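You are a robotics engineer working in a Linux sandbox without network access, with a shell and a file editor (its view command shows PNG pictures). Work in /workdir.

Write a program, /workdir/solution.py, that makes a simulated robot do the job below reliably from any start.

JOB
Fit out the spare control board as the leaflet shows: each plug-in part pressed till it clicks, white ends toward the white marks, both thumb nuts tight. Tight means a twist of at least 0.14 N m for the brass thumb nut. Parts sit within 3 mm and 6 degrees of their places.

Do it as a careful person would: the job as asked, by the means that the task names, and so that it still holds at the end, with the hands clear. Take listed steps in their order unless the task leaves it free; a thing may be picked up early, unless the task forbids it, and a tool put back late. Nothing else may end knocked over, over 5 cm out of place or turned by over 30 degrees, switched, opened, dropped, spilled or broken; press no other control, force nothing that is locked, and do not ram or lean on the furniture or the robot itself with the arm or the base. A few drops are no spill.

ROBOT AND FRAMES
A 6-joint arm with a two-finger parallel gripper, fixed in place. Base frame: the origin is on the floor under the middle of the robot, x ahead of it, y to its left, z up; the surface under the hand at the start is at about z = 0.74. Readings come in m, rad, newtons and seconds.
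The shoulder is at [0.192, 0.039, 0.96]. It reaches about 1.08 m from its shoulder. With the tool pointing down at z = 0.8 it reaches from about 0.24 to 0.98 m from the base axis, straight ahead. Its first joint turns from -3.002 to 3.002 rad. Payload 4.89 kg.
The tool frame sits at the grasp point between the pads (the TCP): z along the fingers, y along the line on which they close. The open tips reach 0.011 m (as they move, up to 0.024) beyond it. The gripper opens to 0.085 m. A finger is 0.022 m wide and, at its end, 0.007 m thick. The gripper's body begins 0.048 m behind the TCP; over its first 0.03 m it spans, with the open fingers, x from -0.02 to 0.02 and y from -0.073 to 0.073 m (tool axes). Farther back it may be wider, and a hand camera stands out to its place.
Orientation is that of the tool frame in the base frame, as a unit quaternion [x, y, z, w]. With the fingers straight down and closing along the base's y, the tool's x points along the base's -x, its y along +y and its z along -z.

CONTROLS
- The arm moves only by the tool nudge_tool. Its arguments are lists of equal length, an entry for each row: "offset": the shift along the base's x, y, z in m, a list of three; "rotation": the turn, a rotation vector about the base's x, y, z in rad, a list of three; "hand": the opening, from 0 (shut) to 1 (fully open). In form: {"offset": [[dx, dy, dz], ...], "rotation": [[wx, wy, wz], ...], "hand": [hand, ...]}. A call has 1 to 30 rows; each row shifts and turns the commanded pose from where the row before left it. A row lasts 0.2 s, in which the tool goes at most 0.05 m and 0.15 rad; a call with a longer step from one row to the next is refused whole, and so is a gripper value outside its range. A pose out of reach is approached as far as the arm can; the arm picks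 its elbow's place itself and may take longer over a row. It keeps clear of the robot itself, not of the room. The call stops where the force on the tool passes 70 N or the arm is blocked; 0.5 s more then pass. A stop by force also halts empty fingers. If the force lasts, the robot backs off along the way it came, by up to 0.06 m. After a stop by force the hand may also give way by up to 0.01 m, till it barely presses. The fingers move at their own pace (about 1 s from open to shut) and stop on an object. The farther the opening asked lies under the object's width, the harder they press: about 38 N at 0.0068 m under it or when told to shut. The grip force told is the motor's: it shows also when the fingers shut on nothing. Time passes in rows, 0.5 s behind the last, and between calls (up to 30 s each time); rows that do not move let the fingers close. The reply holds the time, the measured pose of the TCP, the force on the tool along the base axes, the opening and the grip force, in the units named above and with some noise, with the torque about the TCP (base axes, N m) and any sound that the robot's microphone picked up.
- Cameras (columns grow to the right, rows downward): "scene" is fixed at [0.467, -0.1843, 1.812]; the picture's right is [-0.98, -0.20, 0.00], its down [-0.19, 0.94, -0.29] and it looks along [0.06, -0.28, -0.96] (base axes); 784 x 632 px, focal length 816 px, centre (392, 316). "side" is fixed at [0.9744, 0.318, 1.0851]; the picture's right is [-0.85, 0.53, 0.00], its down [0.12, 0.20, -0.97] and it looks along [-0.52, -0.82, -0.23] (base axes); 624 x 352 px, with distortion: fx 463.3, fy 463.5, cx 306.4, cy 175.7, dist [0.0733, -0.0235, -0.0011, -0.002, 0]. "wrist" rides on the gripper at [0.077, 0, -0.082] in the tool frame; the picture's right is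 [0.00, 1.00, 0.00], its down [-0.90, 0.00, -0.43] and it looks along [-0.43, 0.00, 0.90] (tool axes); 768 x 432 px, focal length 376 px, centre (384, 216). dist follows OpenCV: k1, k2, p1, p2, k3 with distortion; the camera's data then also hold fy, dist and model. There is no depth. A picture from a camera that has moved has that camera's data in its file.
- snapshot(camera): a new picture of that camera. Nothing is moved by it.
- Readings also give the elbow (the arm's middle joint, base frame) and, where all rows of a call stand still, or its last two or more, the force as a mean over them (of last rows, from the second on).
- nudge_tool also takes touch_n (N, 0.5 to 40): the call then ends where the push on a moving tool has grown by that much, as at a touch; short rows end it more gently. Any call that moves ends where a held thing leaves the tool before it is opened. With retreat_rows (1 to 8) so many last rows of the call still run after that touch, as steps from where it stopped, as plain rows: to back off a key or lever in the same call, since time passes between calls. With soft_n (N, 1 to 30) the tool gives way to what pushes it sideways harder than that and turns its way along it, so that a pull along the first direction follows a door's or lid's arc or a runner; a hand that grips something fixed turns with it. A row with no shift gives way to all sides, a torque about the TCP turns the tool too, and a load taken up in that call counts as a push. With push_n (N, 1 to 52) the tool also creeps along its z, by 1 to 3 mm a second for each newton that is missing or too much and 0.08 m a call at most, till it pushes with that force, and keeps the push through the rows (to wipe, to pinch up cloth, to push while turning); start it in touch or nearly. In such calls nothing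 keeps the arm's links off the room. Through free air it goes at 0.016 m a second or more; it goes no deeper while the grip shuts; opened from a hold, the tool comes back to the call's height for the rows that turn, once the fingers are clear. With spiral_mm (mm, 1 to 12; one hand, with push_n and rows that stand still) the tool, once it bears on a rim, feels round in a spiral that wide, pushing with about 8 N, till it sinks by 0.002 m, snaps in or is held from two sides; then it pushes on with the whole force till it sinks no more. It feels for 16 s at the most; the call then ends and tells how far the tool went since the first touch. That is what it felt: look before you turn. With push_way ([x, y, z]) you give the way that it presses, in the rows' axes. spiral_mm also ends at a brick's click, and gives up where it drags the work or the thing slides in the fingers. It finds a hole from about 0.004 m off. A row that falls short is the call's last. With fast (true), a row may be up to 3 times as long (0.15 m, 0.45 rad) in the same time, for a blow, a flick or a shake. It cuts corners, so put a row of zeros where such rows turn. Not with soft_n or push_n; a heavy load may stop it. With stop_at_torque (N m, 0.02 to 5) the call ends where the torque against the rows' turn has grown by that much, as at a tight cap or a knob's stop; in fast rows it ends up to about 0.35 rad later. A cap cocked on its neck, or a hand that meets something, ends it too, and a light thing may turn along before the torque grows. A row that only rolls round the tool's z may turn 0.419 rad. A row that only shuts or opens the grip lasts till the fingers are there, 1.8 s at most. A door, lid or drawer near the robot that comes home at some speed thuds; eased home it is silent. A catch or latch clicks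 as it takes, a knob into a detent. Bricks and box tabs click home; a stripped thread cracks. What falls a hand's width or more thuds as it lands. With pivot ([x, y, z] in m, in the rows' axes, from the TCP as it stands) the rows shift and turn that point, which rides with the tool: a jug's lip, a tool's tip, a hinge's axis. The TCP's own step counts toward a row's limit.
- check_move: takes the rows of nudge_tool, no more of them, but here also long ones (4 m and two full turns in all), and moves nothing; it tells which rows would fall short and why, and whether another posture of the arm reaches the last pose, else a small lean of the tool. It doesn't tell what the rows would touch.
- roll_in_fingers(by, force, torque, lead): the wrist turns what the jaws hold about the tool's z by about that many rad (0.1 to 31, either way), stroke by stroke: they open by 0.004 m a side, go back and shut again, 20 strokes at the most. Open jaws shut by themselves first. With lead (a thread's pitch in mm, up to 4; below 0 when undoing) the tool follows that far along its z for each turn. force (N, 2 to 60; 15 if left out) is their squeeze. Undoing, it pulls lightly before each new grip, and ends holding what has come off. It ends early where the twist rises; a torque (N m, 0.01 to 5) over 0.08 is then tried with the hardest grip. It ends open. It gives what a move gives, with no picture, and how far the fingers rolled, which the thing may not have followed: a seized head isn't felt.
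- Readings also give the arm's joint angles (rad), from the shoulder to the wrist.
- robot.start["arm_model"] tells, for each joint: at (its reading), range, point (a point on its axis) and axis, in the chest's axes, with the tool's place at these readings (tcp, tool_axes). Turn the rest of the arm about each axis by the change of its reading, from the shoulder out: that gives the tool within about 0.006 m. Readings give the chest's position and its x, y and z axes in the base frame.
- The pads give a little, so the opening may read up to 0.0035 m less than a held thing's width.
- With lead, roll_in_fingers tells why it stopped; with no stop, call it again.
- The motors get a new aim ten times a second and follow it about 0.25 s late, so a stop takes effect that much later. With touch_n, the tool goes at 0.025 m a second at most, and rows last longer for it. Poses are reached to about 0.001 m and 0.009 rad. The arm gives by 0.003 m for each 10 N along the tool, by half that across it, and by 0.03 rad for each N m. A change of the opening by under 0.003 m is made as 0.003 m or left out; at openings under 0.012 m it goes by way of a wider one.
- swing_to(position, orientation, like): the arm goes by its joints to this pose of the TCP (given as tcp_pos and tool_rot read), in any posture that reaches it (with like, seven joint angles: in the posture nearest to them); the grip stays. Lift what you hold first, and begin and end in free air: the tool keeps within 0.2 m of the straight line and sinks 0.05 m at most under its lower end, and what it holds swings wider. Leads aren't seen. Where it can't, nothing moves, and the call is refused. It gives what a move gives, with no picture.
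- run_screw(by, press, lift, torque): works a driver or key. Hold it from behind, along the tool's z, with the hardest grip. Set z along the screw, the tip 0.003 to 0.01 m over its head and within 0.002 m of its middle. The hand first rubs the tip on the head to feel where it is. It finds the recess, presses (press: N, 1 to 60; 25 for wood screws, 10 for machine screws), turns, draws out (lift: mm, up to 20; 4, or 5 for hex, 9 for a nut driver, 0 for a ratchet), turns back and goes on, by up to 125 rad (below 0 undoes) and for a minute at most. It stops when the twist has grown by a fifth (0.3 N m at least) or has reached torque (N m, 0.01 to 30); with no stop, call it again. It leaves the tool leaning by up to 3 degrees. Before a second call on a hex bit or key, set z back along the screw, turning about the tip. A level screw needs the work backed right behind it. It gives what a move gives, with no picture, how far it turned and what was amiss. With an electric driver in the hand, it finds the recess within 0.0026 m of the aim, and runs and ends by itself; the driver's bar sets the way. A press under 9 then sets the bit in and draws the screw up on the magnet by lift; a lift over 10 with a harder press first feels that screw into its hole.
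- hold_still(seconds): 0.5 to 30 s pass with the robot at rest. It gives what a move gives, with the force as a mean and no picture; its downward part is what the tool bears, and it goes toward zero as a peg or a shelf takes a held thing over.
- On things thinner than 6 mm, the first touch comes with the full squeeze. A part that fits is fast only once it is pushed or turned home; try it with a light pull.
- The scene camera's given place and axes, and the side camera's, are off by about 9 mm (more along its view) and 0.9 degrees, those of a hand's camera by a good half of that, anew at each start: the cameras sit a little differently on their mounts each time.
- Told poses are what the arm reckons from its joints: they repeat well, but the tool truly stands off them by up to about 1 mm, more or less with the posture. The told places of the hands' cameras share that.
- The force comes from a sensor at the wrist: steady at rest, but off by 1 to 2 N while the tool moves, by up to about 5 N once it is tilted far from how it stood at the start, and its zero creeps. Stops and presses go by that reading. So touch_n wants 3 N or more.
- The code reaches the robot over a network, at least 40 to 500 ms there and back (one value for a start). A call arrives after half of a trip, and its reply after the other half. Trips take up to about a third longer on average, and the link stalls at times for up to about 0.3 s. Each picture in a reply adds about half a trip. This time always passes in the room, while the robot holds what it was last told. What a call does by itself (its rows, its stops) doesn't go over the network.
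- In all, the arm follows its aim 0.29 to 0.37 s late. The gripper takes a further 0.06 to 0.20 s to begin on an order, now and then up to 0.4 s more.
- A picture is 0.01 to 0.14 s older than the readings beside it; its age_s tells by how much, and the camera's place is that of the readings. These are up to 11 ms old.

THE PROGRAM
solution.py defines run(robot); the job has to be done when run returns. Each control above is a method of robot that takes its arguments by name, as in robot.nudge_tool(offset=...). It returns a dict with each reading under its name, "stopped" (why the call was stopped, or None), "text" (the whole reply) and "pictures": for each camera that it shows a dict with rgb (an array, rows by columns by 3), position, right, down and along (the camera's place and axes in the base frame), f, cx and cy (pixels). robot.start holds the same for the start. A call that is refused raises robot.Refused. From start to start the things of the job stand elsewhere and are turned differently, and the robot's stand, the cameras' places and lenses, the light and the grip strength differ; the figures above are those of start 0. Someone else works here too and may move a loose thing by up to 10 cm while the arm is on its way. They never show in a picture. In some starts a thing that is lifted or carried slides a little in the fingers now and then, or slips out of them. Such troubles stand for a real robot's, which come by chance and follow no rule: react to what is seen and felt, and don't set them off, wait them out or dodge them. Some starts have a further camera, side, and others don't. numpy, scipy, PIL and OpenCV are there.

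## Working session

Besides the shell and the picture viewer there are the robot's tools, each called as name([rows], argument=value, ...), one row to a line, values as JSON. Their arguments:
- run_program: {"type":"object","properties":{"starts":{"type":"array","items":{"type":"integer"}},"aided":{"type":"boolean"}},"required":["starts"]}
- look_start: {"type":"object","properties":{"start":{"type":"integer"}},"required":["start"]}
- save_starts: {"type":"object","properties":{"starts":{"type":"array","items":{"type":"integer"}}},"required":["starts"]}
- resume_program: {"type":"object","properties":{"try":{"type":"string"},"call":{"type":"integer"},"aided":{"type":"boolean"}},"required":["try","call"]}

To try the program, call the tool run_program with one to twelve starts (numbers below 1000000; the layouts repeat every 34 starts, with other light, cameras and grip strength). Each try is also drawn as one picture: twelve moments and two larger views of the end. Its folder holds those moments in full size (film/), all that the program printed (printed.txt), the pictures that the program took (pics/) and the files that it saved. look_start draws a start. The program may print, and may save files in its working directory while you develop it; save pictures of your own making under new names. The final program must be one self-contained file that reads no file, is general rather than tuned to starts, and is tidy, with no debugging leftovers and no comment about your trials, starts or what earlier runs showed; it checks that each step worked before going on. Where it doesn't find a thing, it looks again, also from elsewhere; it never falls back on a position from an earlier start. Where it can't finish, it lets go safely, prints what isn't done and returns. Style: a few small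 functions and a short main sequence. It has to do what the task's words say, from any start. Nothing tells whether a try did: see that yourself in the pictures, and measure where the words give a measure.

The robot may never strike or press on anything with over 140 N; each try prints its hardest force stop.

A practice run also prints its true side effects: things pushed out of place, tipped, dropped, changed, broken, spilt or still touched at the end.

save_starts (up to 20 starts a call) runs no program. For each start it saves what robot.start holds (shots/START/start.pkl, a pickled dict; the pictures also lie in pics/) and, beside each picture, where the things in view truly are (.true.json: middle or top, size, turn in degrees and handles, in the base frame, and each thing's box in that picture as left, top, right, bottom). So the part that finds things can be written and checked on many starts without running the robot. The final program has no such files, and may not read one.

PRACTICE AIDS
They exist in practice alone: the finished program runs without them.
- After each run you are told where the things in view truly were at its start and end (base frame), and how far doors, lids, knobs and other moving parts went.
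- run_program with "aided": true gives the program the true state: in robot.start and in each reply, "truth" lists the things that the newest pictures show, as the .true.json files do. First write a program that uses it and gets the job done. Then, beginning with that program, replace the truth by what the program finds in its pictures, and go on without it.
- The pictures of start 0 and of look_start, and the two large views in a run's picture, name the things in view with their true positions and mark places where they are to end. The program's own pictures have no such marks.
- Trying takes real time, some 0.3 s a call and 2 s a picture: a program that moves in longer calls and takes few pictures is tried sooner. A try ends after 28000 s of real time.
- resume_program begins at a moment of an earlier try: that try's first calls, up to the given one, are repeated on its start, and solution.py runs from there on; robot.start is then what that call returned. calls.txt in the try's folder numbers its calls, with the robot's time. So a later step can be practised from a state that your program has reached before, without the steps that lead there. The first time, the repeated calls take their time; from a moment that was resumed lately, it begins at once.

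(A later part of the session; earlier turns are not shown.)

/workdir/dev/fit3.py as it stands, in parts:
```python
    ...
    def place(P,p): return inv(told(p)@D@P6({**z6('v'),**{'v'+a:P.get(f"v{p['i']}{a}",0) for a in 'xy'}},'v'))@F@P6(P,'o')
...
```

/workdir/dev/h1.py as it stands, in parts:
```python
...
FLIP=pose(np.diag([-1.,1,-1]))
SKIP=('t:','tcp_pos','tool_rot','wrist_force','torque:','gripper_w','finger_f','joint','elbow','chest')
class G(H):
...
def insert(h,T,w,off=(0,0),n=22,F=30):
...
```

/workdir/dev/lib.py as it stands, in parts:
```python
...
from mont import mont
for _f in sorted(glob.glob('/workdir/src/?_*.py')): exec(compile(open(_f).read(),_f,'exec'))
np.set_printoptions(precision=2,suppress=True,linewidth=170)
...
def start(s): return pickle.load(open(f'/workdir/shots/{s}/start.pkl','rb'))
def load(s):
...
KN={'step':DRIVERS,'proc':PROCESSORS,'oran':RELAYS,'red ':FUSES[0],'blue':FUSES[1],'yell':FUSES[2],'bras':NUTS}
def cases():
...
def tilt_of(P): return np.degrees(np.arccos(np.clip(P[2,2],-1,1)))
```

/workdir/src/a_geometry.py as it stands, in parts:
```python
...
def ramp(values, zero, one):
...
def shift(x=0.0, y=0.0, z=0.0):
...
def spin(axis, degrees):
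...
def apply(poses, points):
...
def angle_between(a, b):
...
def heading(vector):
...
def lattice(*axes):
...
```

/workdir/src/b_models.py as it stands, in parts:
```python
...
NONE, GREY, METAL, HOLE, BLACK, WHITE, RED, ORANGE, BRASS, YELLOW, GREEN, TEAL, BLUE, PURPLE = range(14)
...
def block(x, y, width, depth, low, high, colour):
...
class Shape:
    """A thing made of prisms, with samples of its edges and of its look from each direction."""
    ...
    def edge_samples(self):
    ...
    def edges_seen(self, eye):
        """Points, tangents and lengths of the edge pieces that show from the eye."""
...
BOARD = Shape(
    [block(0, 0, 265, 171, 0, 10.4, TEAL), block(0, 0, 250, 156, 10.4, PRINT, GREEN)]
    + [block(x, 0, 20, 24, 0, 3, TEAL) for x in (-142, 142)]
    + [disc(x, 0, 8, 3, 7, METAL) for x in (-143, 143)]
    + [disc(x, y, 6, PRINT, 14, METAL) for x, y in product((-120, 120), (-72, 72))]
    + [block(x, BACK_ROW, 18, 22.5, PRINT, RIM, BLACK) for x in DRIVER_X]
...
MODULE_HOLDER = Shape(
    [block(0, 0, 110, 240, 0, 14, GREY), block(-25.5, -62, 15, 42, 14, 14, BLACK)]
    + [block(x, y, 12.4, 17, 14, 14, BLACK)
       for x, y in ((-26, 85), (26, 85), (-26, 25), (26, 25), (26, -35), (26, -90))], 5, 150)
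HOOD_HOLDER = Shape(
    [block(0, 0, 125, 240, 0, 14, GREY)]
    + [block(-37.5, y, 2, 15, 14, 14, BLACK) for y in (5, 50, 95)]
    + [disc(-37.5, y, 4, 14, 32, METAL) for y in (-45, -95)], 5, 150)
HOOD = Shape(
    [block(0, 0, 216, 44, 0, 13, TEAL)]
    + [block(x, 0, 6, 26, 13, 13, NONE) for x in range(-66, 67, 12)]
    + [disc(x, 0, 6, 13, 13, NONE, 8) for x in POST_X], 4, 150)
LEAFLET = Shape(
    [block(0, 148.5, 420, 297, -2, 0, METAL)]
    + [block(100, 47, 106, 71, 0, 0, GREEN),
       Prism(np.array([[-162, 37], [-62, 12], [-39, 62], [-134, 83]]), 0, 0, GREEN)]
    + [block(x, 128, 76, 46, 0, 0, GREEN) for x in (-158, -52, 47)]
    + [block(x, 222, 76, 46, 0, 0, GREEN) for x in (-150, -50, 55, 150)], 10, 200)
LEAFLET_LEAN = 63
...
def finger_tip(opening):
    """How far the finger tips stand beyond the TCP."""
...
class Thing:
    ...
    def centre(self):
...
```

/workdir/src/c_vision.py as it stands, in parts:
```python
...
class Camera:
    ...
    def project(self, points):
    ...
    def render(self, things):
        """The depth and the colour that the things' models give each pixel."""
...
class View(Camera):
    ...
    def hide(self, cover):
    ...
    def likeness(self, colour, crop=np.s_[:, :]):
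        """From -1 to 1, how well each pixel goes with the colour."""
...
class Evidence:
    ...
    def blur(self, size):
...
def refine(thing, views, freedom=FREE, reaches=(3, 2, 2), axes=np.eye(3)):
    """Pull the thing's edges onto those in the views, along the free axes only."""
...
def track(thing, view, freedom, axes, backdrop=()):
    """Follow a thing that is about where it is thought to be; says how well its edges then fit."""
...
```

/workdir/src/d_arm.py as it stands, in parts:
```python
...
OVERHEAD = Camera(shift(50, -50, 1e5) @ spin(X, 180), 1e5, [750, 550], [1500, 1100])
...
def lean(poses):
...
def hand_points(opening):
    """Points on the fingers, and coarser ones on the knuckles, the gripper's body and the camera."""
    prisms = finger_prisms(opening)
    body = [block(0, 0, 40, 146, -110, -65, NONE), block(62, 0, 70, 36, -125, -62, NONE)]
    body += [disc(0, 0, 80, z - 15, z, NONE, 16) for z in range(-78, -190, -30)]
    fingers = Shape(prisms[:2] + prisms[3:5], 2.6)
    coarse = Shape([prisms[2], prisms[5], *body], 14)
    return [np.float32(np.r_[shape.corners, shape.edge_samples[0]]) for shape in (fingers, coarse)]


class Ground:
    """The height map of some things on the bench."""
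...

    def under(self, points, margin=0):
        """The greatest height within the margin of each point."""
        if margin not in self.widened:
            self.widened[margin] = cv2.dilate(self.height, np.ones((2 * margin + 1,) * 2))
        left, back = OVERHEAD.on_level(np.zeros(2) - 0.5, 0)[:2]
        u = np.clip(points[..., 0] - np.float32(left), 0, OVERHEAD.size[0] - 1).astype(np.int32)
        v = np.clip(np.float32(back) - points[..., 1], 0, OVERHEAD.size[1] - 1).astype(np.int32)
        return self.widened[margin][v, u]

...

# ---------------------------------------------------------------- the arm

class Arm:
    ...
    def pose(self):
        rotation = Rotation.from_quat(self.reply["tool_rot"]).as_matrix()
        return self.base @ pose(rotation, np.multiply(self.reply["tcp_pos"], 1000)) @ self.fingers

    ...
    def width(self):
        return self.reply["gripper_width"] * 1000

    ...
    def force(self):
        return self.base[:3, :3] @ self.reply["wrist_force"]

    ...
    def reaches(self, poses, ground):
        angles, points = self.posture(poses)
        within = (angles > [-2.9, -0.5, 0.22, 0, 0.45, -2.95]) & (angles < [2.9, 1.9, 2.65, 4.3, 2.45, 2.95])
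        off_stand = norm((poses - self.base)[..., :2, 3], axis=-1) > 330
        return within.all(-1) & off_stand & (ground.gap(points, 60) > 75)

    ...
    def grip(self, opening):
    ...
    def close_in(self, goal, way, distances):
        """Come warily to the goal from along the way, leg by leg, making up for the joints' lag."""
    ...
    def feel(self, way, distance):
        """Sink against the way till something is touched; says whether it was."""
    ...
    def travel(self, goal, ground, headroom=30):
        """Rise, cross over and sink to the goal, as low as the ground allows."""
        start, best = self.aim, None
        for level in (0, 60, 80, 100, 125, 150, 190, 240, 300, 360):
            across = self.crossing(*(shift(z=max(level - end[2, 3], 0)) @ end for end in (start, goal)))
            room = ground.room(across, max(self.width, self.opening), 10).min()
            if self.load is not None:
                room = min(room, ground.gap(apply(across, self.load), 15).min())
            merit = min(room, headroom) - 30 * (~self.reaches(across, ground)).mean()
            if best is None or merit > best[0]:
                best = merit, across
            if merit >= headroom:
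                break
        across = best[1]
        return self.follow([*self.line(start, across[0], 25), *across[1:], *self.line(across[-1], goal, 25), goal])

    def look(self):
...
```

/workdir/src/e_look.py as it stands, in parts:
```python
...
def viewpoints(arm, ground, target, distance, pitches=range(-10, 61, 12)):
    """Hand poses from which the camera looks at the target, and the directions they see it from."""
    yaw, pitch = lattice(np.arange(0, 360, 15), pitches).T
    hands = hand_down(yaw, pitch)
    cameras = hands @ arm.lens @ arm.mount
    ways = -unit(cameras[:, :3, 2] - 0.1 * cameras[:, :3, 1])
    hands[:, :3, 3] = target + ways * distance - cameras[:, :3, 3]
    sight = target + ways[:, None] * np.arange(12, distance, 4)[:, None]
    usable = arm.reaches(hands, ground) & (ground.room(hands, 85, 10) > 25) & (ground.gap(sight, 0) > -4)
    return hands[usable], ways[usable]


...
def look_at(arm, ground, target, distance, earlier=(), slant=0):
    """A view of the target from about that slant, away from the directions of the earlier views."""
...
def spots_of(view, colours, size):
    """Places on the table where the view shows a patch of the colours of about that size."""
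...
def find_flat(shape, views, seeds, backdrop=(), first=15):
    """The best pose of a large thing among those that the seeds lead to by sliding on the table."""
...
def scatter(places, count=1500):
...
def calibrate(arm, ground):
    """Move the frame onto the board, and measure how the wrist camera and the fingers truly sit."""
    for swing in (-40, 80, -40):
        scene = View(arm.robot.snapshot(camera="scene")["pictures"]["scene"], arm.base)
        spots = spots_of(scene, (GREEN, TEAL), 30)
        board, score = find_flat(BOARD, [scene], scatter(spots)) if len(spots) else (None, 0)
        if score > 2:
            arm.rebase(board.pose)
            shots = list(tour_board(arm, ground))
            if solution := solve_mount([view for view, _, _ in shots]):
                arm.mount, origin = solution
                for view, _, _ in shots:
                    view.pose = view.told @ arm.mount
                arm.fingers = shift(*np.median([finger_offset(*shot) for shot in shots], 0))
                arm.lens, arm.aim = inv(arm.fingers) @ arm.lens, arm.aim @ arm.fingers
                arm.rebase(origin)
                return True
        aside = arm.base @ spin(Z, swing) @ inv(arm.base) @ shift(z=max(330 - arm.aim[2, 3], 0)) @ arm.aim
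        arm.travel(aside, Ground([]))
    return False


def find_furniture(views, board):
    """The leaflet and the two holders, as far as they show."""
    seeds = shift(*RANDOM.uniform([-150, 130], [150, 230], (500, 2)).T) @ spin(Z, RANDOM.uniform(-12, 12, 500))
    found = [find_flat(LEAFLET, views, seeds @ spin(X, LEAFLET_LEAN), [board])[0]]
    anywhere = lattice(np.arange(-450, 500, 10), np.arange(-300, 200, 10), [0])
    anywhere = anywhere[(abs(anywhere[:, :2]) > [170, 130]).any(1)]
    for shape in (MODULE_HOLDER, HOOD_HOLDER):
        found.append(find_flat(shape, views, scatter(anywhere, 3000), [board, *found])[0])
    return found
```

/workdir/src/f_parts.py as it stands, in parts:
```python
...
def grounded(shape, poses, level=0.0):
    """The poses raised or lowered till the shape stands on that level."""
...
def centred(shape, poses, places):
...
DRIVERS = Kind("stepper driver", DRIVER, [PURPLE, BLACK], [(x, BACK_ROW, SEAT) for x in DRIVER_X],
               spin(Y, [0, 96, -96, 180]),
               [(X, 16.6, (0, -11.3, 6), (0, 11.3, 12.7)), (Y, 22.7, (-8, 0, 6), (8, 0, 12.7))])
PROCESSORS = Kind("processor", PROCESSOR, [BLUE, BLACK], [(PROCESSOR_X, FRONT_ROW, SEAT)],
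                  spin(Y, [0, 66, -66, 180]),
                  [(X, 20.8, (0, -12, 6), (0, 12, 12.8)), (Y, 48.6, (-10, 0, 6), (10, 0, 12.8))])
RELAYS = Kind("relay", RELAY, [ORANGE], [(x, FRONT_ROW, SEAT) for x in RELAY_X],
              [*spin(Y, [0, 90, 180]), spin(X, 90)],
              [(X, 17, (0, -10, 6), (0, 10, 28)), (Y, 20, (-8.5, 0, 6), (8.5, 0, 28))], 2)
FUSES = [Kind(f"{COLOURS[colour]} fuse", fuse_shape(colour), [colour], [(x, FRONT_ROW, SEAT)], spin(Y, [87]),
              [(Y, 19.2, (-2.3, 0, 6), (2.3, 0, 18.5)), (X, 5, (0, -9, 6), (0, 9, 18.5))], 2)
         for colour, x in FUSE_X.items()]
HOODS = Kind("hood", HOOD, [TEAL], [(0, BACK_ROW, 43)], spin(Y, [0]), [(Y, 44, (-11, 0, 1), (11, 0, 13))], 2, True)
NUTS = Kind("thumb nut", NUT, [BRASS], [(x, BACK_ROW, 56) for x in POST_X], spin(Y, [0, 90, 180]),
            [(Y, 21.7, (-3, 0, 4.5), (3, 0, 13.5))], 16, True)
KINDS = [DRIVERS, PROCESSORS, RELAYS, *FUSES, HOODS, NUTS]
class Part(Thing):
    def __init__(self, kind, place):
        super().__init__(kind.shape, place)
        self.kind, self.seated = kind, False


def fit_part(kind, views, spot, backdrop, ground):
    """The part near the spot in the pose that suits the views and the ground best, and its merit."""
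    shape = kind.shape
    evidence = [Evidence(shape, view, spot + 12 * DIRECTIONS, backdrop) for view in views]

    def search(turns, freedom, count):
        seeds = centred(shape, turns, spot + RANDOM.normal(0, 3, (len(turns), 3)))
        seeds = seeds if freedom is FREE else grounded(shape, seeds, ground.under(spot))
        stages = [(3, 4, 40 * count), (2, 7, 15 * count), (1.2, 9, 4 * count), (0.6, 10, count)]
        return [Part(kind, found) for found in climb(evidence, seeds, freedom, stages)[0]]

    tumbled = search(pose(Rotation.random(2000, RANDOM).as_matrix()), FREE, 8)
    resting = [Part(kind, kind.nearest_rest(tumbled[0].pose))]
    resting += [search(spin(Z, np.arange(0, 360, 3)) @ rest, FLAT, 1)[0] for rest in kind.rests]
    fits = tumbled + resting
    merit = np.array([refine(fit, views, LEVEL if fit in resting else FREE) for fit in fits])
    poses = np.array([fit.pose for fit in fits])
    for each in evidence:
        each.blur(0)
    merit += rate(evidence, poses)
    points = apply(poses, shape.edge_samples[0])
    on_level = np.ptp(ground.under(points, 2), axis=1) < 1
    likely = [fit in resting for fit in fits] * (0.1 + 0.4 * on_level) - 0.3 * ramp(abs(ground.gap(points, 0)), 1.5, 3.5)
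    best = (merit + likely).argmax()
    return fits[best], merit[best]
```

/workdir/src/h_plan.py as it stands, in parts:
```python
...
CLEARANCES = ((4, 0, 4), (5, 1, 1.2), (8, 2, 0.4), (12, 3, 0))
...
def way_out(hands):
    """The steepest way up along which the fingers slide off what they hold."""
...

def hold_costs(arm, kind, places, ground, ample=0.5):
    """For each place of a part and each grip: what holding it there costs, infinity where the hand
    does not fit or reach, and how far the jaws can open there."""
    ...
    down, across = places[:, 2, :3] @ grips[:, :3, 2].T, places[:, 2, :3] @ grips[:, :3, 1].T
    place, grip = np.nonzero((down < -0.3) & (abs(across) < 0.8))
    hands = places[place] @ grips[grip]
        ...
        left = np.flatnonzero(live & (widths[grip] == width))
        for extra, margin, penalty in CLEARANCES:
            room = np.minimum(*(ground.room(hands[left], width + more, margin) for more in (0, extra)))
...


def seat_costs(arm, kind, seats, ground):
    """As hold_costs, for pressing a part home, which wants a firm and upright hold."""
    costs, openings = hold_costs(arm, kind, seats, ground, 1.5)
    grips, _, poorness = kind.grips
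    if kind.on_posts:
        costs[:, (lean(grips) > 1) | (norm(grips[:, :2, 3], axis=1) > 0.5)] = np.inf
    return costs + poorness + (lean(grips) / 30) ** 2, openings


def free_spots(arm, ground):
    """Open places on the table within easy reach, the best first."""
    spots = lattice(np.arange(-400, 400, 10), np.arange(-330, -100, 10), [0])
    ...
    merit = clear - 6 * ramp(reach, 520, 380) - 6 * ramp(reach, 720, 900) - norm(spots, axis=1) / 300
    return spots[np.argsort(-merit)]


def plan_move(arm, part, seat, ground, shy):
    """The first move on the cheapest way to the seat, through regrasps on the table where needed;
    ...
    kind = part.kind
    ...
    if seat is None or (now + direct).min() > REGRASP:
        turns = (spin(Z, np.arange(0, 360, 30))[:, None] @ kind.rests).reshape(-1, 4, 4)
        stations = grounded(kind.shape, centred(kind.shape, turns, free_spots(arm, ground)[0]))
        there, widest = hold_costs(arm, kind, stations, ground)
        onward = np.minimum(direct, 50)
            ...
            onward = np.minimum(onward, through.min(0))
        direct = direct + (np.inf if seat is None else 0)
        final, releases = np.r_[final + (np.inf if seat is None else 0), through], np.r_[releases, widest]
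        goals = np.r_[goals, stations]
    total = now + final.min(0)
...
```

```bash
cd /workdir; python3 mont.py tmp/a.png 2 0.9 runs/009_start4/pics/0{12,19,30,40}_wrist.png; ls runs/009_start4 runs/009_start4/film
```

```text
runs/009_start4:
calls.txt
film
film.png
pics
printed.txt
shots.pkl
solution.py

runs/009_start4/film:
00_0s.png
01_11s.png
02_23s.png
03_39s.png
04_52s.png
05_63s.png
06_75s.png
07_149s.png
08_252s.png
09_295s.png
10_439s.png
11_508s.png
```

View /workdir/tmp/a.png

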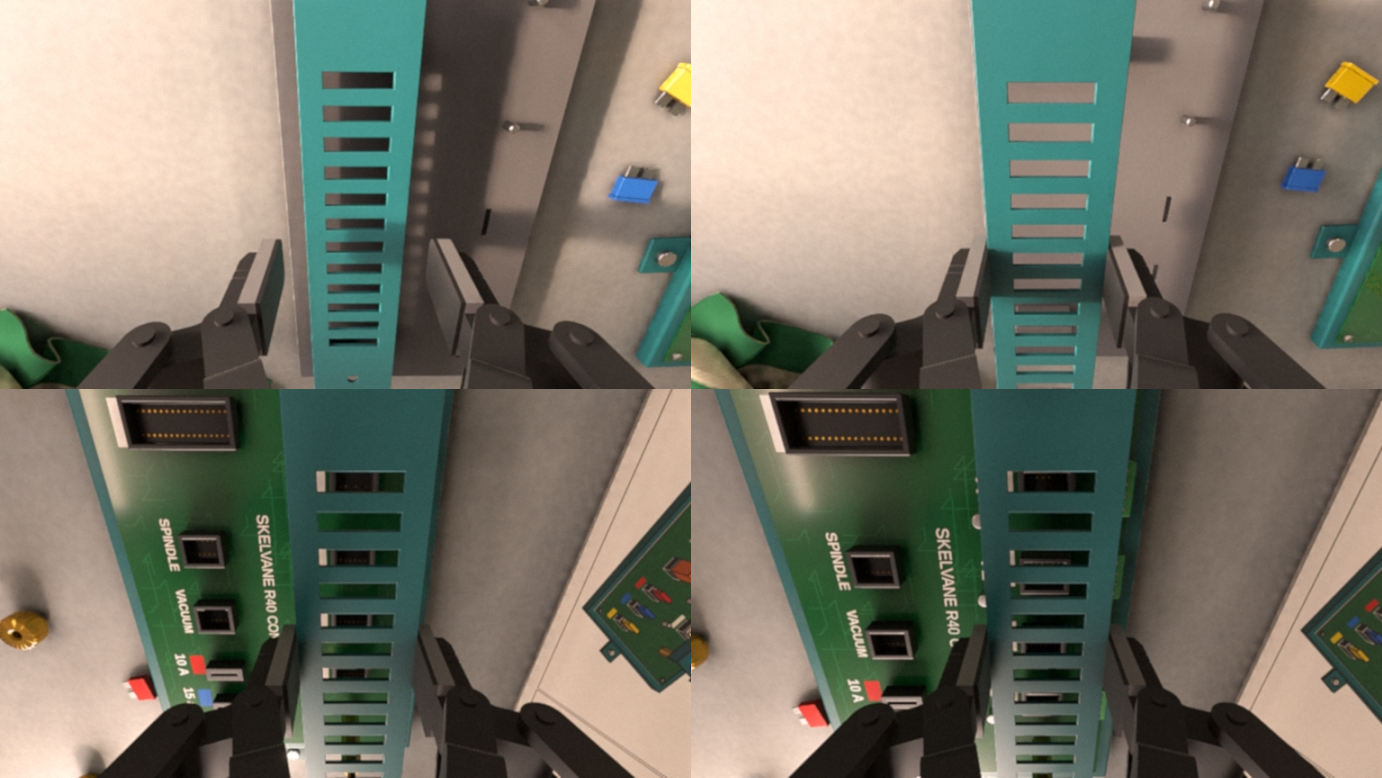

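```bash
cd /workdir; python3 - <<'E'
p='src/b_models.py'; s=open(p).read()
s=s.replace('''    [block(0, 0, 125, 240, 0, 14, GREY)]
''','''    [block(0, 0, 125, 240, 0, 14, GREY), block(29, 0, 10, 190, 14, 21, NONE)]
''')
open(p,'w').write(s)
p='src/e_look.py'; s=open(p).read()
i=s.index("def find_furniture")
s=s[:i]+'''def find_fixtures(views, board):
    """The leaflet and the two holders; the hood, where it shows, points to its holder."""
    seeds = shift(*RANDOM.uniform([-150, 130], [150, 230], (500, 2)).T) @ spin(Z, RANDOM.uniform(-12, 12, 500))
    leaflet, _ = find_flat(LEAFLET, views, seeds @ spin(X, LEAFLET_LEAN), [board])
    anywhere = lattice(np.arange(-450, 500, 10), np.arange(-300, 200, 10), [0])
    anywhere = anywhere[(abs(anywhere[:, :2]) > [170, 130]).any(1)]
    holder, _ = find_flat(MODULE_HOLDER, views, scatter(anywhere, 3000), [board, leaflet])
    teal = np.concatenate([anywhere[::50]] + [spots_of(view, [TEAL], 8) for view in views])
    teal = teal[(abs(teal[:, :2]) > [150, 100]).any(1)]
    hood, _ = find_flat(HOOD, views, shift(z=21) @ scatter(teal, 500), [board], 8)
    seeds = shift(z=-21) @ hood.pose @ spin(Z, np.repeat([90, -90], 50)) @ shift(x=RANDOM.normal(-29, 4, 100))
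    return [leaflet, holder, find_flat(HOOD_HOLDER, views, seeds, [board, hood], 4)[0]]
'''
open(p,'w').write(s)
E
cat > src/g_bench.py <<'E'


# ---------------------------------------------------------------- what lies where

def raster(columns, rows):
    return [np.array([x, y, 0]) for i, y in enumerate(rows) for x in columns[::(-1) ** i]]


def cells_around(middle, half_x, half_y):
    return np.stack(np.meshgrid(np.arange(-half_x, half_x, 2), np.arange(-half_y, half_y, 2)), -1) + middle[:2]


TABLE_CELLS = cells_around(np.array([50, -15]), 540, 390)
SURVEY = raster((-370, -185, 0, 185, 370), (-250, -70, 110))
WIDE_SURVEY = raster((-420, -240, -60, 120, 300, 480), (-330, -150, 30, 240))
UNSEEN = [Thing(Shape([block(0, 148, 900, 297, -2, 0, NONE)], 10), shift(y=140) @ spin(X, LEAFLET_LEAN)),
          Thing(Shape([block(0, 0, 1400, 1000, 0, 30, NONE)], 10), np.eye(4))]


class Bench:
    """The things on the bench, as far as they are known."""

    def __init__(self, arm):
        self.arm, self.board, self.parts = arm, Thing(BOARD, np.eye(4)), []
        self.fixtures = [self.board, *UNSEEN]

    def things(self, without=None):
        return [thing for thing in self.fixtures + self.parts if thing is not without]

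    def ground(self, without=None):
        return Ground(self.things(without))

    def lacks(self, kind):
        return sum(part.kind is kind for part in self.parts) < len(kind.seats)

    def survey(self, targets, slant=0):
        ground = self.ground()
        return [look_at(self.arm, ground, target + Z * ground.under(target).clip(10, 35), 280, slant=slant)
                for target in targets]

    def stains(self, views, colours, cells):
        """The cells as points, and for each colour how much of each cell shows it unexplained."""
        height = self.ground().under(cells)
        points = np.dstack([cells, height + 7])
        found, seen = np.zeros((len(colours),) + height.shape), np.full(height.shape, 0.01)
        for view in views:
            depth, known = view.render(self.things())
            pixels, distance = np.float32(view.project(points)), view.depth(points)
            nearest = np.minimum(np.minimum(depth, view.cover_depth), 1e4)
            shows = (cv2.remap(nearest, pixels, None, cv2.INTER_NEAREST) > distance - 30) & (distance > 60)
            weight = shows * (height < 70) * (100 / norm(points - view.pose[:3, 3], axis=-1)) ** 4 * 100
            seen += weight
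            for layer, colour in zip(found, colours):
                fresh = (view.likeness(colour) > 0.1) & ~cv2.dilate(np.uint8(known == colour), np.ones((9, 9))).view(bool)
                layer += weight * cv2.remap(cv2.blur(np.float32(fresh), (3, 3)), pixels, None, cv2.INTER_LINEAR)
        return points, dict(zip(colours, found / seen))

    def note_cloths(self, views):
        """Keep the hand well above any large green thing that no model accounts for."""
        points, stains = self.stains(views, [GREEN], TABLE_CELLS)
        cloth = cv2.GaussianBlur(stains[GREEN], (0, 0), 10) > 0.3
        for outline in cv2.findContours(np.uint8(cloth), cv2.RETR_EXTERNAL, cv2.CHAIN_APPROX_SIMPLE)[0]:
            left, top, width, depth = cv2.boundingRect(outline)
            middle = points[top + depth // 2, left + width // 2]
            if min(width, depth) > 25:
                self.fixtures.append(Thing(Shape([block(*middle[:2], 2 * width, 2 * depth, 0, 80, NONE)], 10), np.eye(4)))

    def inspect(self, kind, spot):
        """Look closely at the spot; a part of that kind that lies there is noted."""
        ground, distance = self.ground(), max(150, 2 * kind.shape.radius)
        views = [look_at(self.arm, ground, spot, distance)]
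        points, stains = self.stains(views, kind.colours, cells_around(spot, 40, 40))
        nearby = [peak for peak in peaks(kind, points, stains) if norm((peak - spot)[:2]) < 30]
        if not nearby:
            return False
        for _ in range(2):
            views.append(look_at(self.arm, ground, nearby[0], distance, views, 35))
        part, merit = fit_part(kind, views, nearby[0], self.things(), ground)
        if merit < 2.1 or any(norm(other.centre - part.centre) < 7 for other in self.parts):
            return False
        self.parts.append(part)
        return True

    def search(self, views):
        """Inspect the places where the views hint at parts that are still lacking."""
        kinds = [kind for kind in (HOODS, PROCESSORS, RELAYS, NUTS, *FUSES, DRIVERS) if self.lacks(kind)]
        for kind in kinds:
            points, stains = self.stains(views, kind.colours, TABLE_CELLS)
            for spot in peaks(kind, points, stains)[:len(kind.seats) + 4]:
                if self.lacks(kind) and not any(part.kind is kind and norm((part.centre - spot)[:2]) < 16
                                                for part in self.parts):
                    self.inspect(kind, spot)

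    def find_lacking(self, *rounds):
        for targets, slant in (*rounds, (SURVEY, 25), (WIDE_SURVEY, 0)):
            if any(map(self.lacks, KINDS)):
                self.search(self.survey(targets, slant))

    def find_again(self, part):
        """Forget where the part was and look for it, first there, then round about, then everywhere."""
        self.parts.remove(part)
        spot = part.centre * [1, 1, 0]
        if not self.inspect(part.kind, spot + Z * (self.ground().under(spot) + 8)):
            self.find_lacking(([spot + offset for offset in raster((-50, 50), (-50, 50))], 0), (SURVEY, 0))

    def take_stock(self):
        views = self.survey(SURVEY)
        self.fixtures = [self.board, *find_fixtures(views, self.board)]
        self.note_cloths(views)
        self.search(views)
        self.find_lacking()


def peaks(kind, points, stains):
    """Where the kind's colours gather, the likeliest places first."""
    places = []
    for colour in kind.colours:
        sigma = 0.2 * kind.shape.radius
        area = cv2.GaussianBlur(stains[colour], (0, 0), sigma) * 8 * np.pi * sigma ** 2
        top = (area == cv2.dilate(area, np.ones((9, 9)))) & (area > {PURPLE: 1.5, BLACK: 40}.get(colour, 8))
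        places += list(points[top][np.argsort(-area[top])])
    return places
E
cat > src/i_work.py <<'E'


# ---------------------------------------------------------------- handling a part

class Setback(Exception):
    """A step did not go as planned."""


def require(condition, trouble):
    if not condition:
        raise Setback(trouble)


def see_again(part, view, backdrop=()):
    """Correct the part's pose by the view; says by how far, or infinity if it does not show there."""
    before = part.centre
    support = track(part, view, ACROSS, view.pose[:3, :3], backdrop)
    return norm(part.centre - before) if support > 0.35 else np.inf


def pick_up(bench, part, move):
    arm, ground, way = bench.arm, bench.ground(part), way_out(move.hand)
    held = inv(move.hand) @ part.pose
    arm.opening = move.opening
    require(arm.travel(shift(*way * 35) @ move.hand, bench.ground()), "the way to it is barred")
    require(see_again(part, arm.look(), bench.things(part)) < 3.5, "it does not lie where it did")
    hand = part.pose @ inv(held)
    room = ground.room(move.hand, move.opening, 0)
    if room < 3 and ground.room(move.hand, move.opening, 2) > room - 0.5:
        require(arm.close_in(hand, way, (15, 7, 3)), "the fingers met something")
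        if arm.feel(way, 6 + room):
            arm.move(shift(z=room) @ arm.aim)
        hand[2, 3] = arm.pose[2, 3]
    else:
        require(arm.close_in(hand, way, (15, 6, 2, 0)), "the fingers met something")
    miss = (inv(arm.pose) @ hand)[:3, 3] * [1, 0, 1]
    arm.grip(0)
    require(abs(arm.width - move.width) < 2.5, "the jaws did not close on it squarely")
    part.held = shift(*miss) @ held
    arm.load = apply(part.held, part.shape.corners)
    require(arm.move(shift(*way * 35) @ arm.aim, 7), "it did not come up")
    return held


def carry(bench, part, goal):
    """Bring the part over its goal and check the hold; gives the view from there."""
    arm = bench.arm
    require(arm.travel(shift(z=20) @ goal @ inv(part.held), bench.ground(part)), "it was lost on the way")
    view = arm.look()
    part.pose = arm.pose @ part.held
    slid = see_again(part, view)
    require(slid < 2, "it has slid in the fingers")
    part.held = inv(arm.pose) @ part.pose
    return view


def release(arm, part, opening):
    part.pose, part.held, arm.load = arm.pose @ part.held, None, None
    arm.move(arm.pose)
    arm.grip(opening)
    arm.move(shift(z=40) @ arm.aim, 8)


def lower(arm, part, hand, opening):
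    """Set the held part down by touch."""
    if arm.close_in(hand, Z, (12, 5)):
        arm.feel(Z, 10)
    release(arm, part, opening)


def true_seat(bench, part, view, seat):
    """The seat as this close view has it."""
    board = Thing(BOARD, np.eye(4))
    view.hide(view.cover + bench.parts)
    support = refine(board, [view], LEVEL, (5, 3, 2, 2))
    seen = board.pose @ seat
    return seen if support > 0.35 and norm((seen - seat)[:3, 3]) < 3 else seat


def press_home(arm, part, hand):
    arm.close_in(hand, Z, (14, 10, 7.5))
    rest = arm.force[2]
    for _ in range(14):
        arm.move(shift(z=-2) @ arm.aim)
        if "snap" in arm.reply["text"]:
            return
        if arm.force[2] - rest > 30:
            break
    raise Setback("it did not click")


def lay_on_posts(arm, part, hand):
    if arm.close_in(hand, Z, (16, 13, 11.5)):
        arm.feel(Z, 15)
    require(arm.pose[2, 3] - hand[2, 3] < (2.5 if part.kind is HOODS else 7.5), "it caught on a stud")


def tighten(arm, part, hand):
    for _ in range(6):
        arm.reply = arm.robot.roll_in_fingers(by=25, force=30, torque=0.25, lead=0.8)
        arm.aim, arm.opening = arm.pose, arm.width
        if "torque asked" in (arm.reply["stopped"] or ""):
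            return require(abs(arm.pose[2, 3] - hand[2, 3]) < 2.5, "it jammed before it was down")
    raise Setback("it did not get tight")


def carry_out(bench, part, move):
    arm = bench.arm
    goal = move.goal @ pick_up(bench, part, move)
    view = carry(bench, part, goal)
    if not move.to_seat:
        return lower(arm, part, goal @ inv(part.held), move.release)
    hand = true_seat(bench, part, view, goal) @ inv(part.held)
    (lay_on_posts if part.kind.on_posts else press_home)(arm, part, hand)
    if part.kind is NUTS:
        tighten(arm, part, hand)
    release(arm, part, max(move.release, arm.width))
    part.pose = goal
    require(see_again(part, arm.look()) < 2.5, "it does not show in its place")
    part.pose, part.seated = goal, True


def recover(bench, part):
    """After a setback: lay down what the hand still holds, and get the hand clear."""
    arm, ground = bench.arm, bench.ground(part)
    if part.held is not None and arm.opening == 0 and arm.width > 2:
        arm.move(shift(z=25) @ arm.pose, 5)
        hands = stations(arm, part.kind, ground) @ inv(part.held)
        merit = 100 * arm.reaches(hands, ground) + 10 * ground.room(hands, arm.width, 3).clip(-30, 0) - lean(hands) / 10
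        arm.travel(shift(z=25) @ hands[merit.argmax()], ground)
        lower(arm, part, hands[merit.argmax()], arm.width + 10)
    elif part.held is not None:
        release(arm, part, arm.width + 4)
    else:
        arm.grip(max(arm.opening, arm.width + 4))
        arm.move(shift(*way_out(arm.aim) * 35) @ arm.aim, 7)


def on_board(part):
    return not part.seated and (abs(part.centre[:2]) < [133, 86]).all()


def bring(bench, kind, seat, wanted=lambda part: not part.seated):
    """Bring a wanted part of the kind to the seat, or with no seat onto the table; says whether it got there."""
    arm, setbacks = bench.arm, 0
    for _ in range(14):
        parts = sorted((part for part in bench.parts if part.kind is kind and wanted(part)),
                       key=lambda part: norm(part.centre - arm.pose[:3, 3]))
        if not parts:
            return seat is None
        moves = ((part, plan_move(arm, part, seat, bench.ground(part), 0.7 * setbacks)) for part in parts)
        part, move = next((pair for pair in moves if pair[1]), (parts[0], None))
        try:
            require(move, "the fingers find no room at it")
            carry_out(bench, part, move)
        except Setback as trouble:
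            print(f"{kind.name}: {trouble}")
            setbacks += 1
            recover(bench, part)
        if part.seated:
            return True
        bench.find_again(part)
    return False


def fit_out(bench):
    """Work through the leaflet's steps; gives the names of the parts that are not in place."""
    for kind in KINDS:
        bring(bench, kind, None, on_board)
    undone = []
    for kind in KINDS:
        for seat in kind.seats:
            if (kind.on_posts and undone) or not bring(bench, kind, seat):
                undone.append(kind.name)
    return undone


def run(robot):
    arm = Arm(robot)
    bench = Bench(arm)
    if not calibrate(arm, bench.ground()):
        print("Nothing is done: the control board was not found.")
        return
    bench.take_stock()
    undone = fit_out(bench)
    arm.move(shift(z=100) @ arm.aim)
    print("Not done: " + ", ".join(undone) if undone else "The board is fitted out.")
E
python3 - <<'E'
p='/workdir/src/f_parts.py'; s=open(p).read()
s=s.replace("self.kind, self.seated = kind, False","self.kind, self.seated, self.held = kind, False, None")
open(p,'w').write(s)
p='/workdir/src/h_plan.py'; s=open(p).read()
s=s.replace('''def free_spots(arm, ground):
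    """Open places on the table within easy reach, the best first."""''','''def stations(arm, kind, ground):
    """The ways a part can rest on the most open patch of table within easy reach."""''')
s=s.replace("    return spots[np.argsort(-merit)]\n","""    turns = (spin(Z, np.arange(0, 360, 30))[:, None] @ kind.rests).reshape(-1, 4, 4)
    return grounded(kind.shape, centred(kind.shape, turns, spots[merit.argmax()]))
""")
s=s.replace('''        turns = (spin(Z, np.arange(0, 360, 30))[:, None] @ kind.rests).reshape(-1, 4, 4)
        stations = grounded(kind.shape, centred(kind.shape, turns, free_spots(arm, ground)[0]))
        there, widest = hold_costs(arm, kind, stations, ground)''','''        halts = stations(arm, kind, ground)
        there, widest = hold_costs(arm, kind, halts, ground)''').replace("np.r_[goals, stations]","np.r_[goals, halts]")
s=s.replace("        direct = direct + (np.inf if seat is None else 0)\n","")
open(p,'w').write(s)
E
cat > dev/t14.py <<'E'
from lib import *
import cProfile,pstats
class R: pass
B=pickle.load(open('boards.pkl','rb')); leaf=Thing(LEAFLET,shift(y=160)@spin(X,63))
def go():
  for i,(s,n,c,tilt,yaw,V,back) in enumerate(cases()):
    if i not in eval(sys.argv[1]): continue
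    k=KN[n[:4]]; V=V(); g=Ground(back+[leaf]); part,m=fit_part(k,V,c,back,g)
    r=R(); r.start=start(s%34); arm=Arm(r); arm.base=inv(B[s%34]); line=f'{i} {n[:4]} {s} tilt {tilt}'; t0=time.time()
    for step in range(5):
        mv=plan_move(arm,part,k.seats[0],g,0)
        if mv is None: line+=' NONE'; break
        part.pose=mv.goal@inv(mv.hand)@part.pose
        sg=lambda H:'%+d'%(lean(H)*np.sign(H[2,0]+1e-6))
        line+=f' | {sg(mv.hand)} w{mv.width:.0f}+{mv.opening-mv.width:.0f} -> {sg(mv.goal)} '+('seat' if mv.to_seat else 'rest%d'%tilt_of(part.pose))
        if mv.to_seat: break
    print(line,'%.1fs'%(time.time()-t0),flush=True)
cProfile.run('go()','/tmp/prof'); pstats.Stats('/tmp/prof').sort_stats('tottime').print_stats(8)
E
cd dev; OMP_NUM_THREADS=1 python3 t14.py '(0,1,2,3,4,5,11,42,67)' | cut -c1-150
```

```text
Traceback (most recent call last):
  File "/workdir/dev/t14.py", line 18, in <module>
    cProfile.run('go()','/tmp/prof'); pstats.Stats('/tmp/prof').sort_stats('tottime').print_stats(8)
    ~~~~~~~~~~~~^^^^^^^^^^^^^^^^^^^^
  File "<string>", line 1, in <module>
  File "/workdir/dev/t14.py", line 8, in go
    k=KN[n[:4]]; V=V(); g=Ground(back+[leaf]); part,m=fit_part(k,V,c,back,g)
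                   ~^^
  File "/workdir/dev/lib.py", line 25, in <lambda>
    yield s,n,c,tilt,yaw,(lambda:[mkview(p,base,mount) for p in P]),[Thing(BOARD,np.eye(4)),Thing(MODULE_HOLDER,fx[1]),Thing(HOOD,fx[2]),Thing(HOOD_HOLDER,fx[3])]
                                  ~~~~~~^^^^^^^^^^^^^^
  File "/workdir/dev/lib.py", line 20, in mkview
    v=View(dict(p,rgb=cv2.imdecode(p['png'],1)),base,mount,Thing(Shape(finger_prisms(p['width']),2),base@p['hand'])); v.tag=p['tag']; v.width=p['width']; v.truth=p['truth']; return v
  File "/workdir/src/c_vision.py", line 58, in __init__
    self.hide(cover)
    ~~~~~~~~~^^^^^^^
  File "/workdir/src/c_vision.py", line 61, in hide
    self.cover = list(cover)
                 ~~~~^^^^^^^
TypeError: 'Thing' object is not iterable
```

```bash
cd /workdir/dev; sed -i "s/mount,Thing(Shape(finger_prisms(p\['width'\]),2),base@p\['hand'\]))/mount,[Thing(Shape(finger_prisms(p['width']),2),base@p['hand'])])/" lib.py; OMP_NUM_THREADS=1 python3 t14.py '(0,1,2,3,4,5,11,42,67)' | cut -c1-150
```

```text
0 proc 36 tilt 0 | +0 w49+12 -> +0 seat 0.5s
1 bras 36 tilt 0 | +0 w22+8 -> +0 seat 5.4s
2 blue 36 tilt 87 | +57 w19+12 -> -29 seat 1.3s
3 step 36 tilt 96 | -26 w23+12 -> +70 rest0 | +0 w23+12 -> +0 seat 15.1s
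4 step 36 tilt 118 | -2 w17+12 -> +59 rest179 | -40 w23+12 -> +43 rest96 | +65 w23+12 -> -29 rest0 | +0 w23+12 -> +0 seat 45.8s
5 oran 36 tilt 90 | -19 w20+12 -> -20 rest89 | +69 w20+12 -> -20 seat 31.5s
11 yell 37 tilt 30 | -31 w19+8 -> +0 seat 1.2s
42 bras 48 tilt 180 | +59 w22+12 -> -29 rest89 | -19 w22+12 -> +70 rest0 | +0 w22+12 -> +0 seat 22.2s
67 proc 61 tilt 180 | +0 w49+12 -> +0 rest180 | +0 w49+12 -> +0 rest180 | +0 w49+12 -> +0 rest180 | +0 w49+12 -> +0 rest180 | +0 w49+12 -> +0 rest180 
Sat Dec 26 17:56:21 2026    /tmp/prof

         9269676 function calls (9269668 primitive calls) in 181.486 seconds

   Ordered by: internal time
   List reduced from 328 to 8 due to restriction <8>

   ncalls  tottime  percall  cumtime  percall filename:lineno(function)
    13897   64.126    0.005   64.135    0.005 /workdir/src/a_geometry.py:50(apply)
     2631   57.467    0.022   88.093    0.033 /workdir/src/d_arm.py:37(under)
    54524    8.206    0.000    8.206    0.000 {method 'astype' of 'numpy.ndarray' objects}
     2519    7.758    0.003   99.620    0.040 /workdir/src/d_arm.py:46(gap)
   165924    6.449    0.000    6.449    0.000 {method 'reduce' of 'numpy.ufunc' objects}
     3801    1.556    0.000    7.654    0.002 /workdir/src/c_vision.py:159(rate)
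       55    1.262    0.023  167.630    3.048 /workdir/src/h_plan.py:16(hold_costs)
```

```bash
cd /workdir; python3 - <<'E'
p='src/d_arm.py'; s=open(p).read()
i=s.index("    def under(self"); j=s.index("# ---------------------------------------------------------------- the arm")
s=s[:i]+'''    def heights(self, x, y, margin):
        if margin not in self.widened:
            self.widened[margin] = cv2.dilate(self.height, np.ones((2 * margin + 1,) * 2))
        left, back = np.float32(OVERHEAD.on_level(np.zeros(2), 0)[:2])
        return cv2.remap(self.widened[margin], x - left, back - y, cv2.INTER_NEAREST, borderMode=cv2.BORDER_REPLICATE)

    def under(self, points, margin=0):
        """The greatest height within the margin of each point."""
        x, y = (np.float32(points[..., i]).reshape(len(points) if points.ndim > 1 else 1, -1) for i in (0, 1))
        return self.heights(x, y, margin).reshape(points.shape[:-1])[()]

    def gap(self, poses, points, margin):
        """How far the points, carried by each of the poses, could sink before they meet the ground."""
        points, rows = np.float32(np.c_[points, np.ones(len(points))].T), np.float32(poses).reshape(-1, 4, 4)
        gaps = np.zeros(len(rows))
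        for first in range(0, len(rows), 200):
            x, y, z = (rows[first:first + 200, i] @ points for i in range(3))
            gaps[first:first + 200] = (z - self.heights(x, y, margin)).min(1)
        return gaps.reshape(poses.shape[:-2])[()]

    def room(self, poses, opening, margin):
        """How far the hand at each pose could sink before it comes too near to something."""
        fingers, body = hand_points(round(opening))
        return np.minimum(self.gap(poses, fingers, margin), self.gap(poses, body, margin + 6) - 4)


'''+s[j:]
s=s.replace("(ground.gap(points, 60) > 75)","(ground.gap(pose(place=points), np.zeros((1, 3)), 60) > 75).all(-1)")
s=s.replace("ground.gap(apply(across, self.load), 15).min()","ground.gap(across, self.load, 15).min()")
s=s.replace("[np.float32(np.r_[shape.corners, shape.edge_samples[0]]) for","[np.r_[shape.corners, shape.edge_samples[0]] for")
open(p,'w').write(s)
p='src/e_look.py'; s=open(p).read()
s=s.replace("(ground.gap(sight, 0) > -4)","(sight[..., 2] > ground.under(sight) - 4).all(1)")
open(p,'w').write(s)
p='src/f_parts.py'; s=open(p).read()
s=s.replace('''    points = apply(poses, shape.edge_samples[0])
    on_level = np.ptp(ground.under(points, 2), axis=1) < 1
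    likely = [fit in resting for fit in fits] * (0.1 + 0.4 * on_level) - 0.3 * ramp(abs(ground.gap(points, 0)), 1.5, 3.5)
''','''    on_level = np.ptp(ground.under(apply(poses, shape.edge_samples[0]), 2), axis=1) < 1
    adrift = ramp(abs(ground.gap(poses, shape.edge_samples[0], 0)), 1.5, 3.5)
    likely = [fit in resting for fit in fits] * (0.1 + 0.4 * on_level) - 0.3 * adrift
''')
s=s.replace("               spin(Y, [0, 96, -96, 180]),","               [*spin(Y, [0, 96, -96, 180]), *spin(X, [118, -93])],").replace("spin(Y, [0, 66, -66, 180])","spin(Y, [0, 65, -65, 88, -88, 180])")
open(p,'w').write(s)
p='src/h_plan.py'; s=open(p).read()
s=s.replace("def hold_costs(arm, kind, places, ground, ample=0.5):","def hold_costs(arm, kind, places, ground, clearances=CLEARANCES, allowed=True, ample=0.5):")
s=s.replace("(abs(across) < 0.8))","(abs(across) < 0.8) & allowed)").replace("for extra, margin, penalty in CLEARANCES:","for extra, margin, penalty in clearances:")
s=s.replace('''    costs, openings = hold_costs(arm, kind, seats, ground, 1.5)
    grips, _, poorness = kind.grips
    if kind.on_posts:
        costs[:, (lean(grips) > 1) | (norm(grips[:, :2, 3], axis=1) > 0.5)] = np.inf
''','''    grips, _, poorness = kind.grips
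    square = (lean(grips) < 1) & (norm(grips[:, :2, 3], axis=1) < 0.5)
    costs, openings = hold_costs(arm, kind, seats, ground, CLEARANCES, square if kind.on_posts else lean(grips) < 45, 1.5)
''')
s=s.replace("hold_costs(arm, kind, halts, ground)","hold_costs(arm, kind, halts, ground, CLEARANCES[-1:])")
open(p,'w').write(s)
E
cd dev; OMP_NUM_THREADS=1 python3 t14.py '(0,1,2,3,4,5,11,42,67)' | cut -c1-150
```

```text
0 proc 36 tilt 0 | +0 w49+12 -> +0 seat 0.3s
1 bras 36 tilt 0 | +0 w22+8 -> +0 seat 0.4s
2 blue 36 tilt 87 | +56 w19+12 -> -29 seat 0.5s
3 step 36 tilt 96 | -26 w23+12 -> +70 rest0 | +0 w23+12 -> +0 seat 1.9s
4 step 36 tilt 118 | -1 w17+12 -> +59 rest179 | -40 w17+12 -> +46 rest93 | +63 w17+12 -> -29 rest0 | +0 w23+12 -> +0 seat 4.4s
5 oran 36 tilt 90 | -19 w20+12 -> -20 rest89 | +69 w20+12 -> -20 seat 2.7s
11 yell 37 tilt 30 | +31 w19+8 -> +0 seat 0.4s
42 bras 48 tilt 180 | +59 w22+12 -> -29 rest89 | -19 w22+12 -> +70 rest0 | +0 w22+12 -> +0 seat 1.9s
67 proc 61 tilt 180 | -20 w49+8 -> +72 rest88 | -1 w49+12 -> -25 rest65 | +65 w49+12 -> +0 seat 3.9s
Sat Dec 26 17:57:51 2026    /tmp/prof

         10545581 function calls (10545573 primitive calls) in 31.018 seconds

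   Ordered by: internal time
   List reduced from 331 to 8 due to restriction <8>

   ncalls  tottime  percall  cumtime  percall filename:lineno(function)
    93313    3.645    0.000    3.645    0.000 {remap}
   259887    3.122    0.000    3.122    0.000 {method 'reduce' of 'numpy.ufunc' objects}
   359960    2.210    0.000    2.210    0.000 /workdir/src/d_arm.py:53(<genexpr>)
     4617    1.885    0.000    8.587    0.002 /workdir/src/c_vision.py:159(rate)
     1787    1.399    0.001    9.998    0.006 /workdir/src/d_arm.py:48(gap)
       49    1.240    0.025   15.378    0.314 /workdir/src/h_plan.py:16(hold_costs)
    27560    1.217    0.000    2.555    0.000 /workdir/src/b_models.py:22(cast)
    90100    1.039    0.000    6.143    0.000 /workdir/src/d_arm.py:37(heights)
```

```bash
cd /workdir; cat > dev/harness.py <<'E'
import glob,time,pickle,resource,traceback,os
for _f in sorted(glob.glob('/workdir/src/?_*.py')): exec(compile(open(_f).read(),_f,'exec'))
np.set_printoptions(precision=1,suppress=True,linewidth=200)
LOG=open('log.txt','w'); S=dict(arm=None,n=0,t0=time.time(),bench=None,truth={})
def log(*a):
    print('[%d]'%S['n'],*a,file=LOG,flush=True)
_print=print
def overlay(view,things,sc=1,crop=None,col=(0,255,0),txt=''):
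    im=cv2.resize(view.rgb[...,::-1],None,fx=sc,fy=sc,interpolation=cv2.INTER_CUBIC)
    for t in things:
        p=t.shape.edges_seen(apply(inv(t.pose),view.pose[:3,3]))[0]
        for q in view.project(apply(t.pose,p)):
            if abs(q).max()<5000: cv2.circle(im,tuple(map(int,np.round((q+.5)*sc-.5))),0,col,1)
    if crop is not None: im=cv2.getRectSubPix(im,(int(crop[1]*sc),)*2,tuple(map(float,np.clip(view.project(crop[0]),0,view.size)*sc)))
    if txt: cv2.putText(im,txt,(3,13),0,.45,(0,255,255),1)
    return im
os.makedirs('ov',exist_ok=True)
def save(tag,im): cv2.imwrite('ov/%04d_%s.jpg'%(S['n'],tag),im,[cv2.IMWRITE_JPEG_QUALITY,92])
def tilt_of(P): return np.degrees(np.arccos(np.clip(P[2,2],-1,1)))
def sg(H): return '%+d'%(lean(H)*np.sign(H[2,0]+1e-6))
class Proxy:
    def __init__(s,r): s.r=r; s.start=r.start; s.Refused=r.Refused
    def __getattr__(s,name):
        def call(**k):
            rep=getattr(s.r,name)(**k); S['n']+=1
            if name!='snapshot':
                extra=[l for l in rep['text'].split('\n') if l and not l.startswith(('t:','tcp_pos','tool_rot','wrist_force','torque:','gripper_w','finger_f','joint','elbow','chest','truth'))]
                if extra: log('   ',name,'|'.join(extra)[:230],'F',np.array(rep['wrist_force']),'w %.1f'%(rep['gripper_width']*1000))
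            if 'truth' in rep and name=='snapshot':
                tr=rep['truth']; S['truth']=tr['things'] if isinstance(tr,dict) else tr
            return rep
        return call
def true_near(c):
    T=[t for t in S['truth'] if max(t.get('size',[1]))<.23]
    if not T: return ''
    d=[apply(S['arm'].base,np.multiply(t['centre'],1000))-c for t in T]; i=np.argmin(norm(d,axis=1))
    return 'TRUE %s d%s tilt %s'%(T[i]['name'][:6],d[i],T[i]['tilt'])
def wrap(name,after=None,before=None,owner=None):
    f=getattr(owner,name) if owner else globals()[name]
    def g(*a,**k):
        pre=before(*a,**k) if before else None
        r=f(*a,**k)
        if after: after(r,pre,*a,**k)
        return r
    setattr(owner,name,g) if owner else globals().__setitem__(name,g)
wrap('__init__',lambda r,p,self,arm:S.update(arm=arm,bench=self),owner=Bench)
wrap('calibrate',lambda r,p,arm,g:log('cal',r,'base',arm.base[:3,3],'fingers',arm.fingers[:3,3],'mount',arm.mount[:3,3],'cpu %d'%time.process_time()))
wrap('find_fixtures',lambda r,p,V,b:(log('fixtures',[(t.pose[:2,3].round().tolist(),round(heading(t.pose[:3,0]))) for t in r],'cpu %d'%time.process_time())))
wrap('note_cloths',lambda r,p,self,V:log('cloths',[(t.shape.corners.min(0),t.shape.corners.max(0)) for t in self.fixtures[4:]]),owner=Bench)
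wrap('take_stock',lambda r,p,self:log('stock',len(self.parts),'cpu %d real %d rss %d'%(time.process_time(),time.time()-S['t0'],resource.getrusage(0).ru_maxrss/1e3)),owner=Bench)
def a_fit(r,p,kind,views,spot,*a):
    part,m=r; log('  fit',kind.name,'at',part.centre,'tilt %d merit %.2f'%(tilt_of(part.pose),m),'off spot %.0f'%norm(part.centre-spot),true_near(part.centre))
    save('fit',np.hstack([overlay(v,[part],1.5,(part.centre,130 if kind is not HOODS else 330)) for v in views]))
wrap('fit_part',a_fit)
wrap('inspect',lambda r,p,self,kind,spot:r or log('  inspect NO',kind.name,spot),owner=Bench)
wrap('survey',lambda r,p,self,t,slant=0:log('  survey',len(t),slant),owner=Bench)
def a_plan(mv,p,arm,part,seat,g,shy):
    if mv is None: return log('PLAN',part.kind.name,part.centre,'NONE')
    goal=mv.goal@inv(mv.hand)@part.pose
    log('PLAN',part.kind.name,part.centre.round(),'tilt %d'%tilt_of(part.pose),f'pick {sg(mv.hand)} w{mv.width:.0f}+{mv.opening-mv.width:.0f} -> {sg(mv.goal)} +{mv.release-mv.width:.0f}','SEAT' if mv.to_seat else 'rest%d'%tilt_of(goal),goal[:2,3].round(),'tip',apply(inv(part.pose)@mv.hand,Z*finger_tip(mv.width)))
wrap('plan_move',a_plan)
def a_track(r,pre,thing,view,*a):
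    log('  track sup %.2f'%r,'shift',thing.centre-pre,true_near(thing.centre)); save('track',overlay(view,[thing],2,(thing.centre,130 if thing.shape is not HOOD else 330)))
wrap('track',a_track,lambda thing,*a:thing.centre)
wrap('true_seat',lambda r,p,b,part,view,seat:log('  seat shift',(r-seat)[:3,3]))
wrap('close_in',lambda r,p,arm,goal,way,d:log('  close_in',r,'miss',(arm.pose-shift(*way*d[-1])@goal)[:3,3],'%.1f deg'%angle_between(arm.pose,goal)),owner=Arm)
wrap('grip',lambda r,p,arm,o:o==0 and log('  grip w %.1f'%arm.width,'F',arm.force),owner=Arm)
for _n in ('press_home','lay_on_posts','tighten','lower'):
    wrap(_n,lambda r,p,arm,part,hand,*a,_n=_n:_n=='lower' or log('  ',_n,'at',(arm.pose-hand)[:3,3],'F',arm.force))
def print(*a,**k):
    if 'file' in k: return _print(*a,**k)
    log('PRINT',*a); _print(*a)
_run=run
def run(robot):
    try: _run(Proxy(robot))
    except Exception: log(traceback.format_exc()); _print('CRASH',traceback.format_exc()[-300:])
    log('END cpu %d real %d rss %d'%(time.process_time(),time.time()-S['t0'],resource.getrusage(0).ru_maxrss/1e3))
E
cat > solution.py <<'E'
import sys; sys.path.insert(0,'/workdir/dev')
from harness import run
E
rm -rf runs/00[1-8]_*/pics; df -h /workdir | tail -1; free -m | head -2
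```

```text
/dev/vda        252G  2.5G   79G   3% /
               total        used        free      shared  buff/cache   available
Mem:            3984         299        3502          13         404        3684
```

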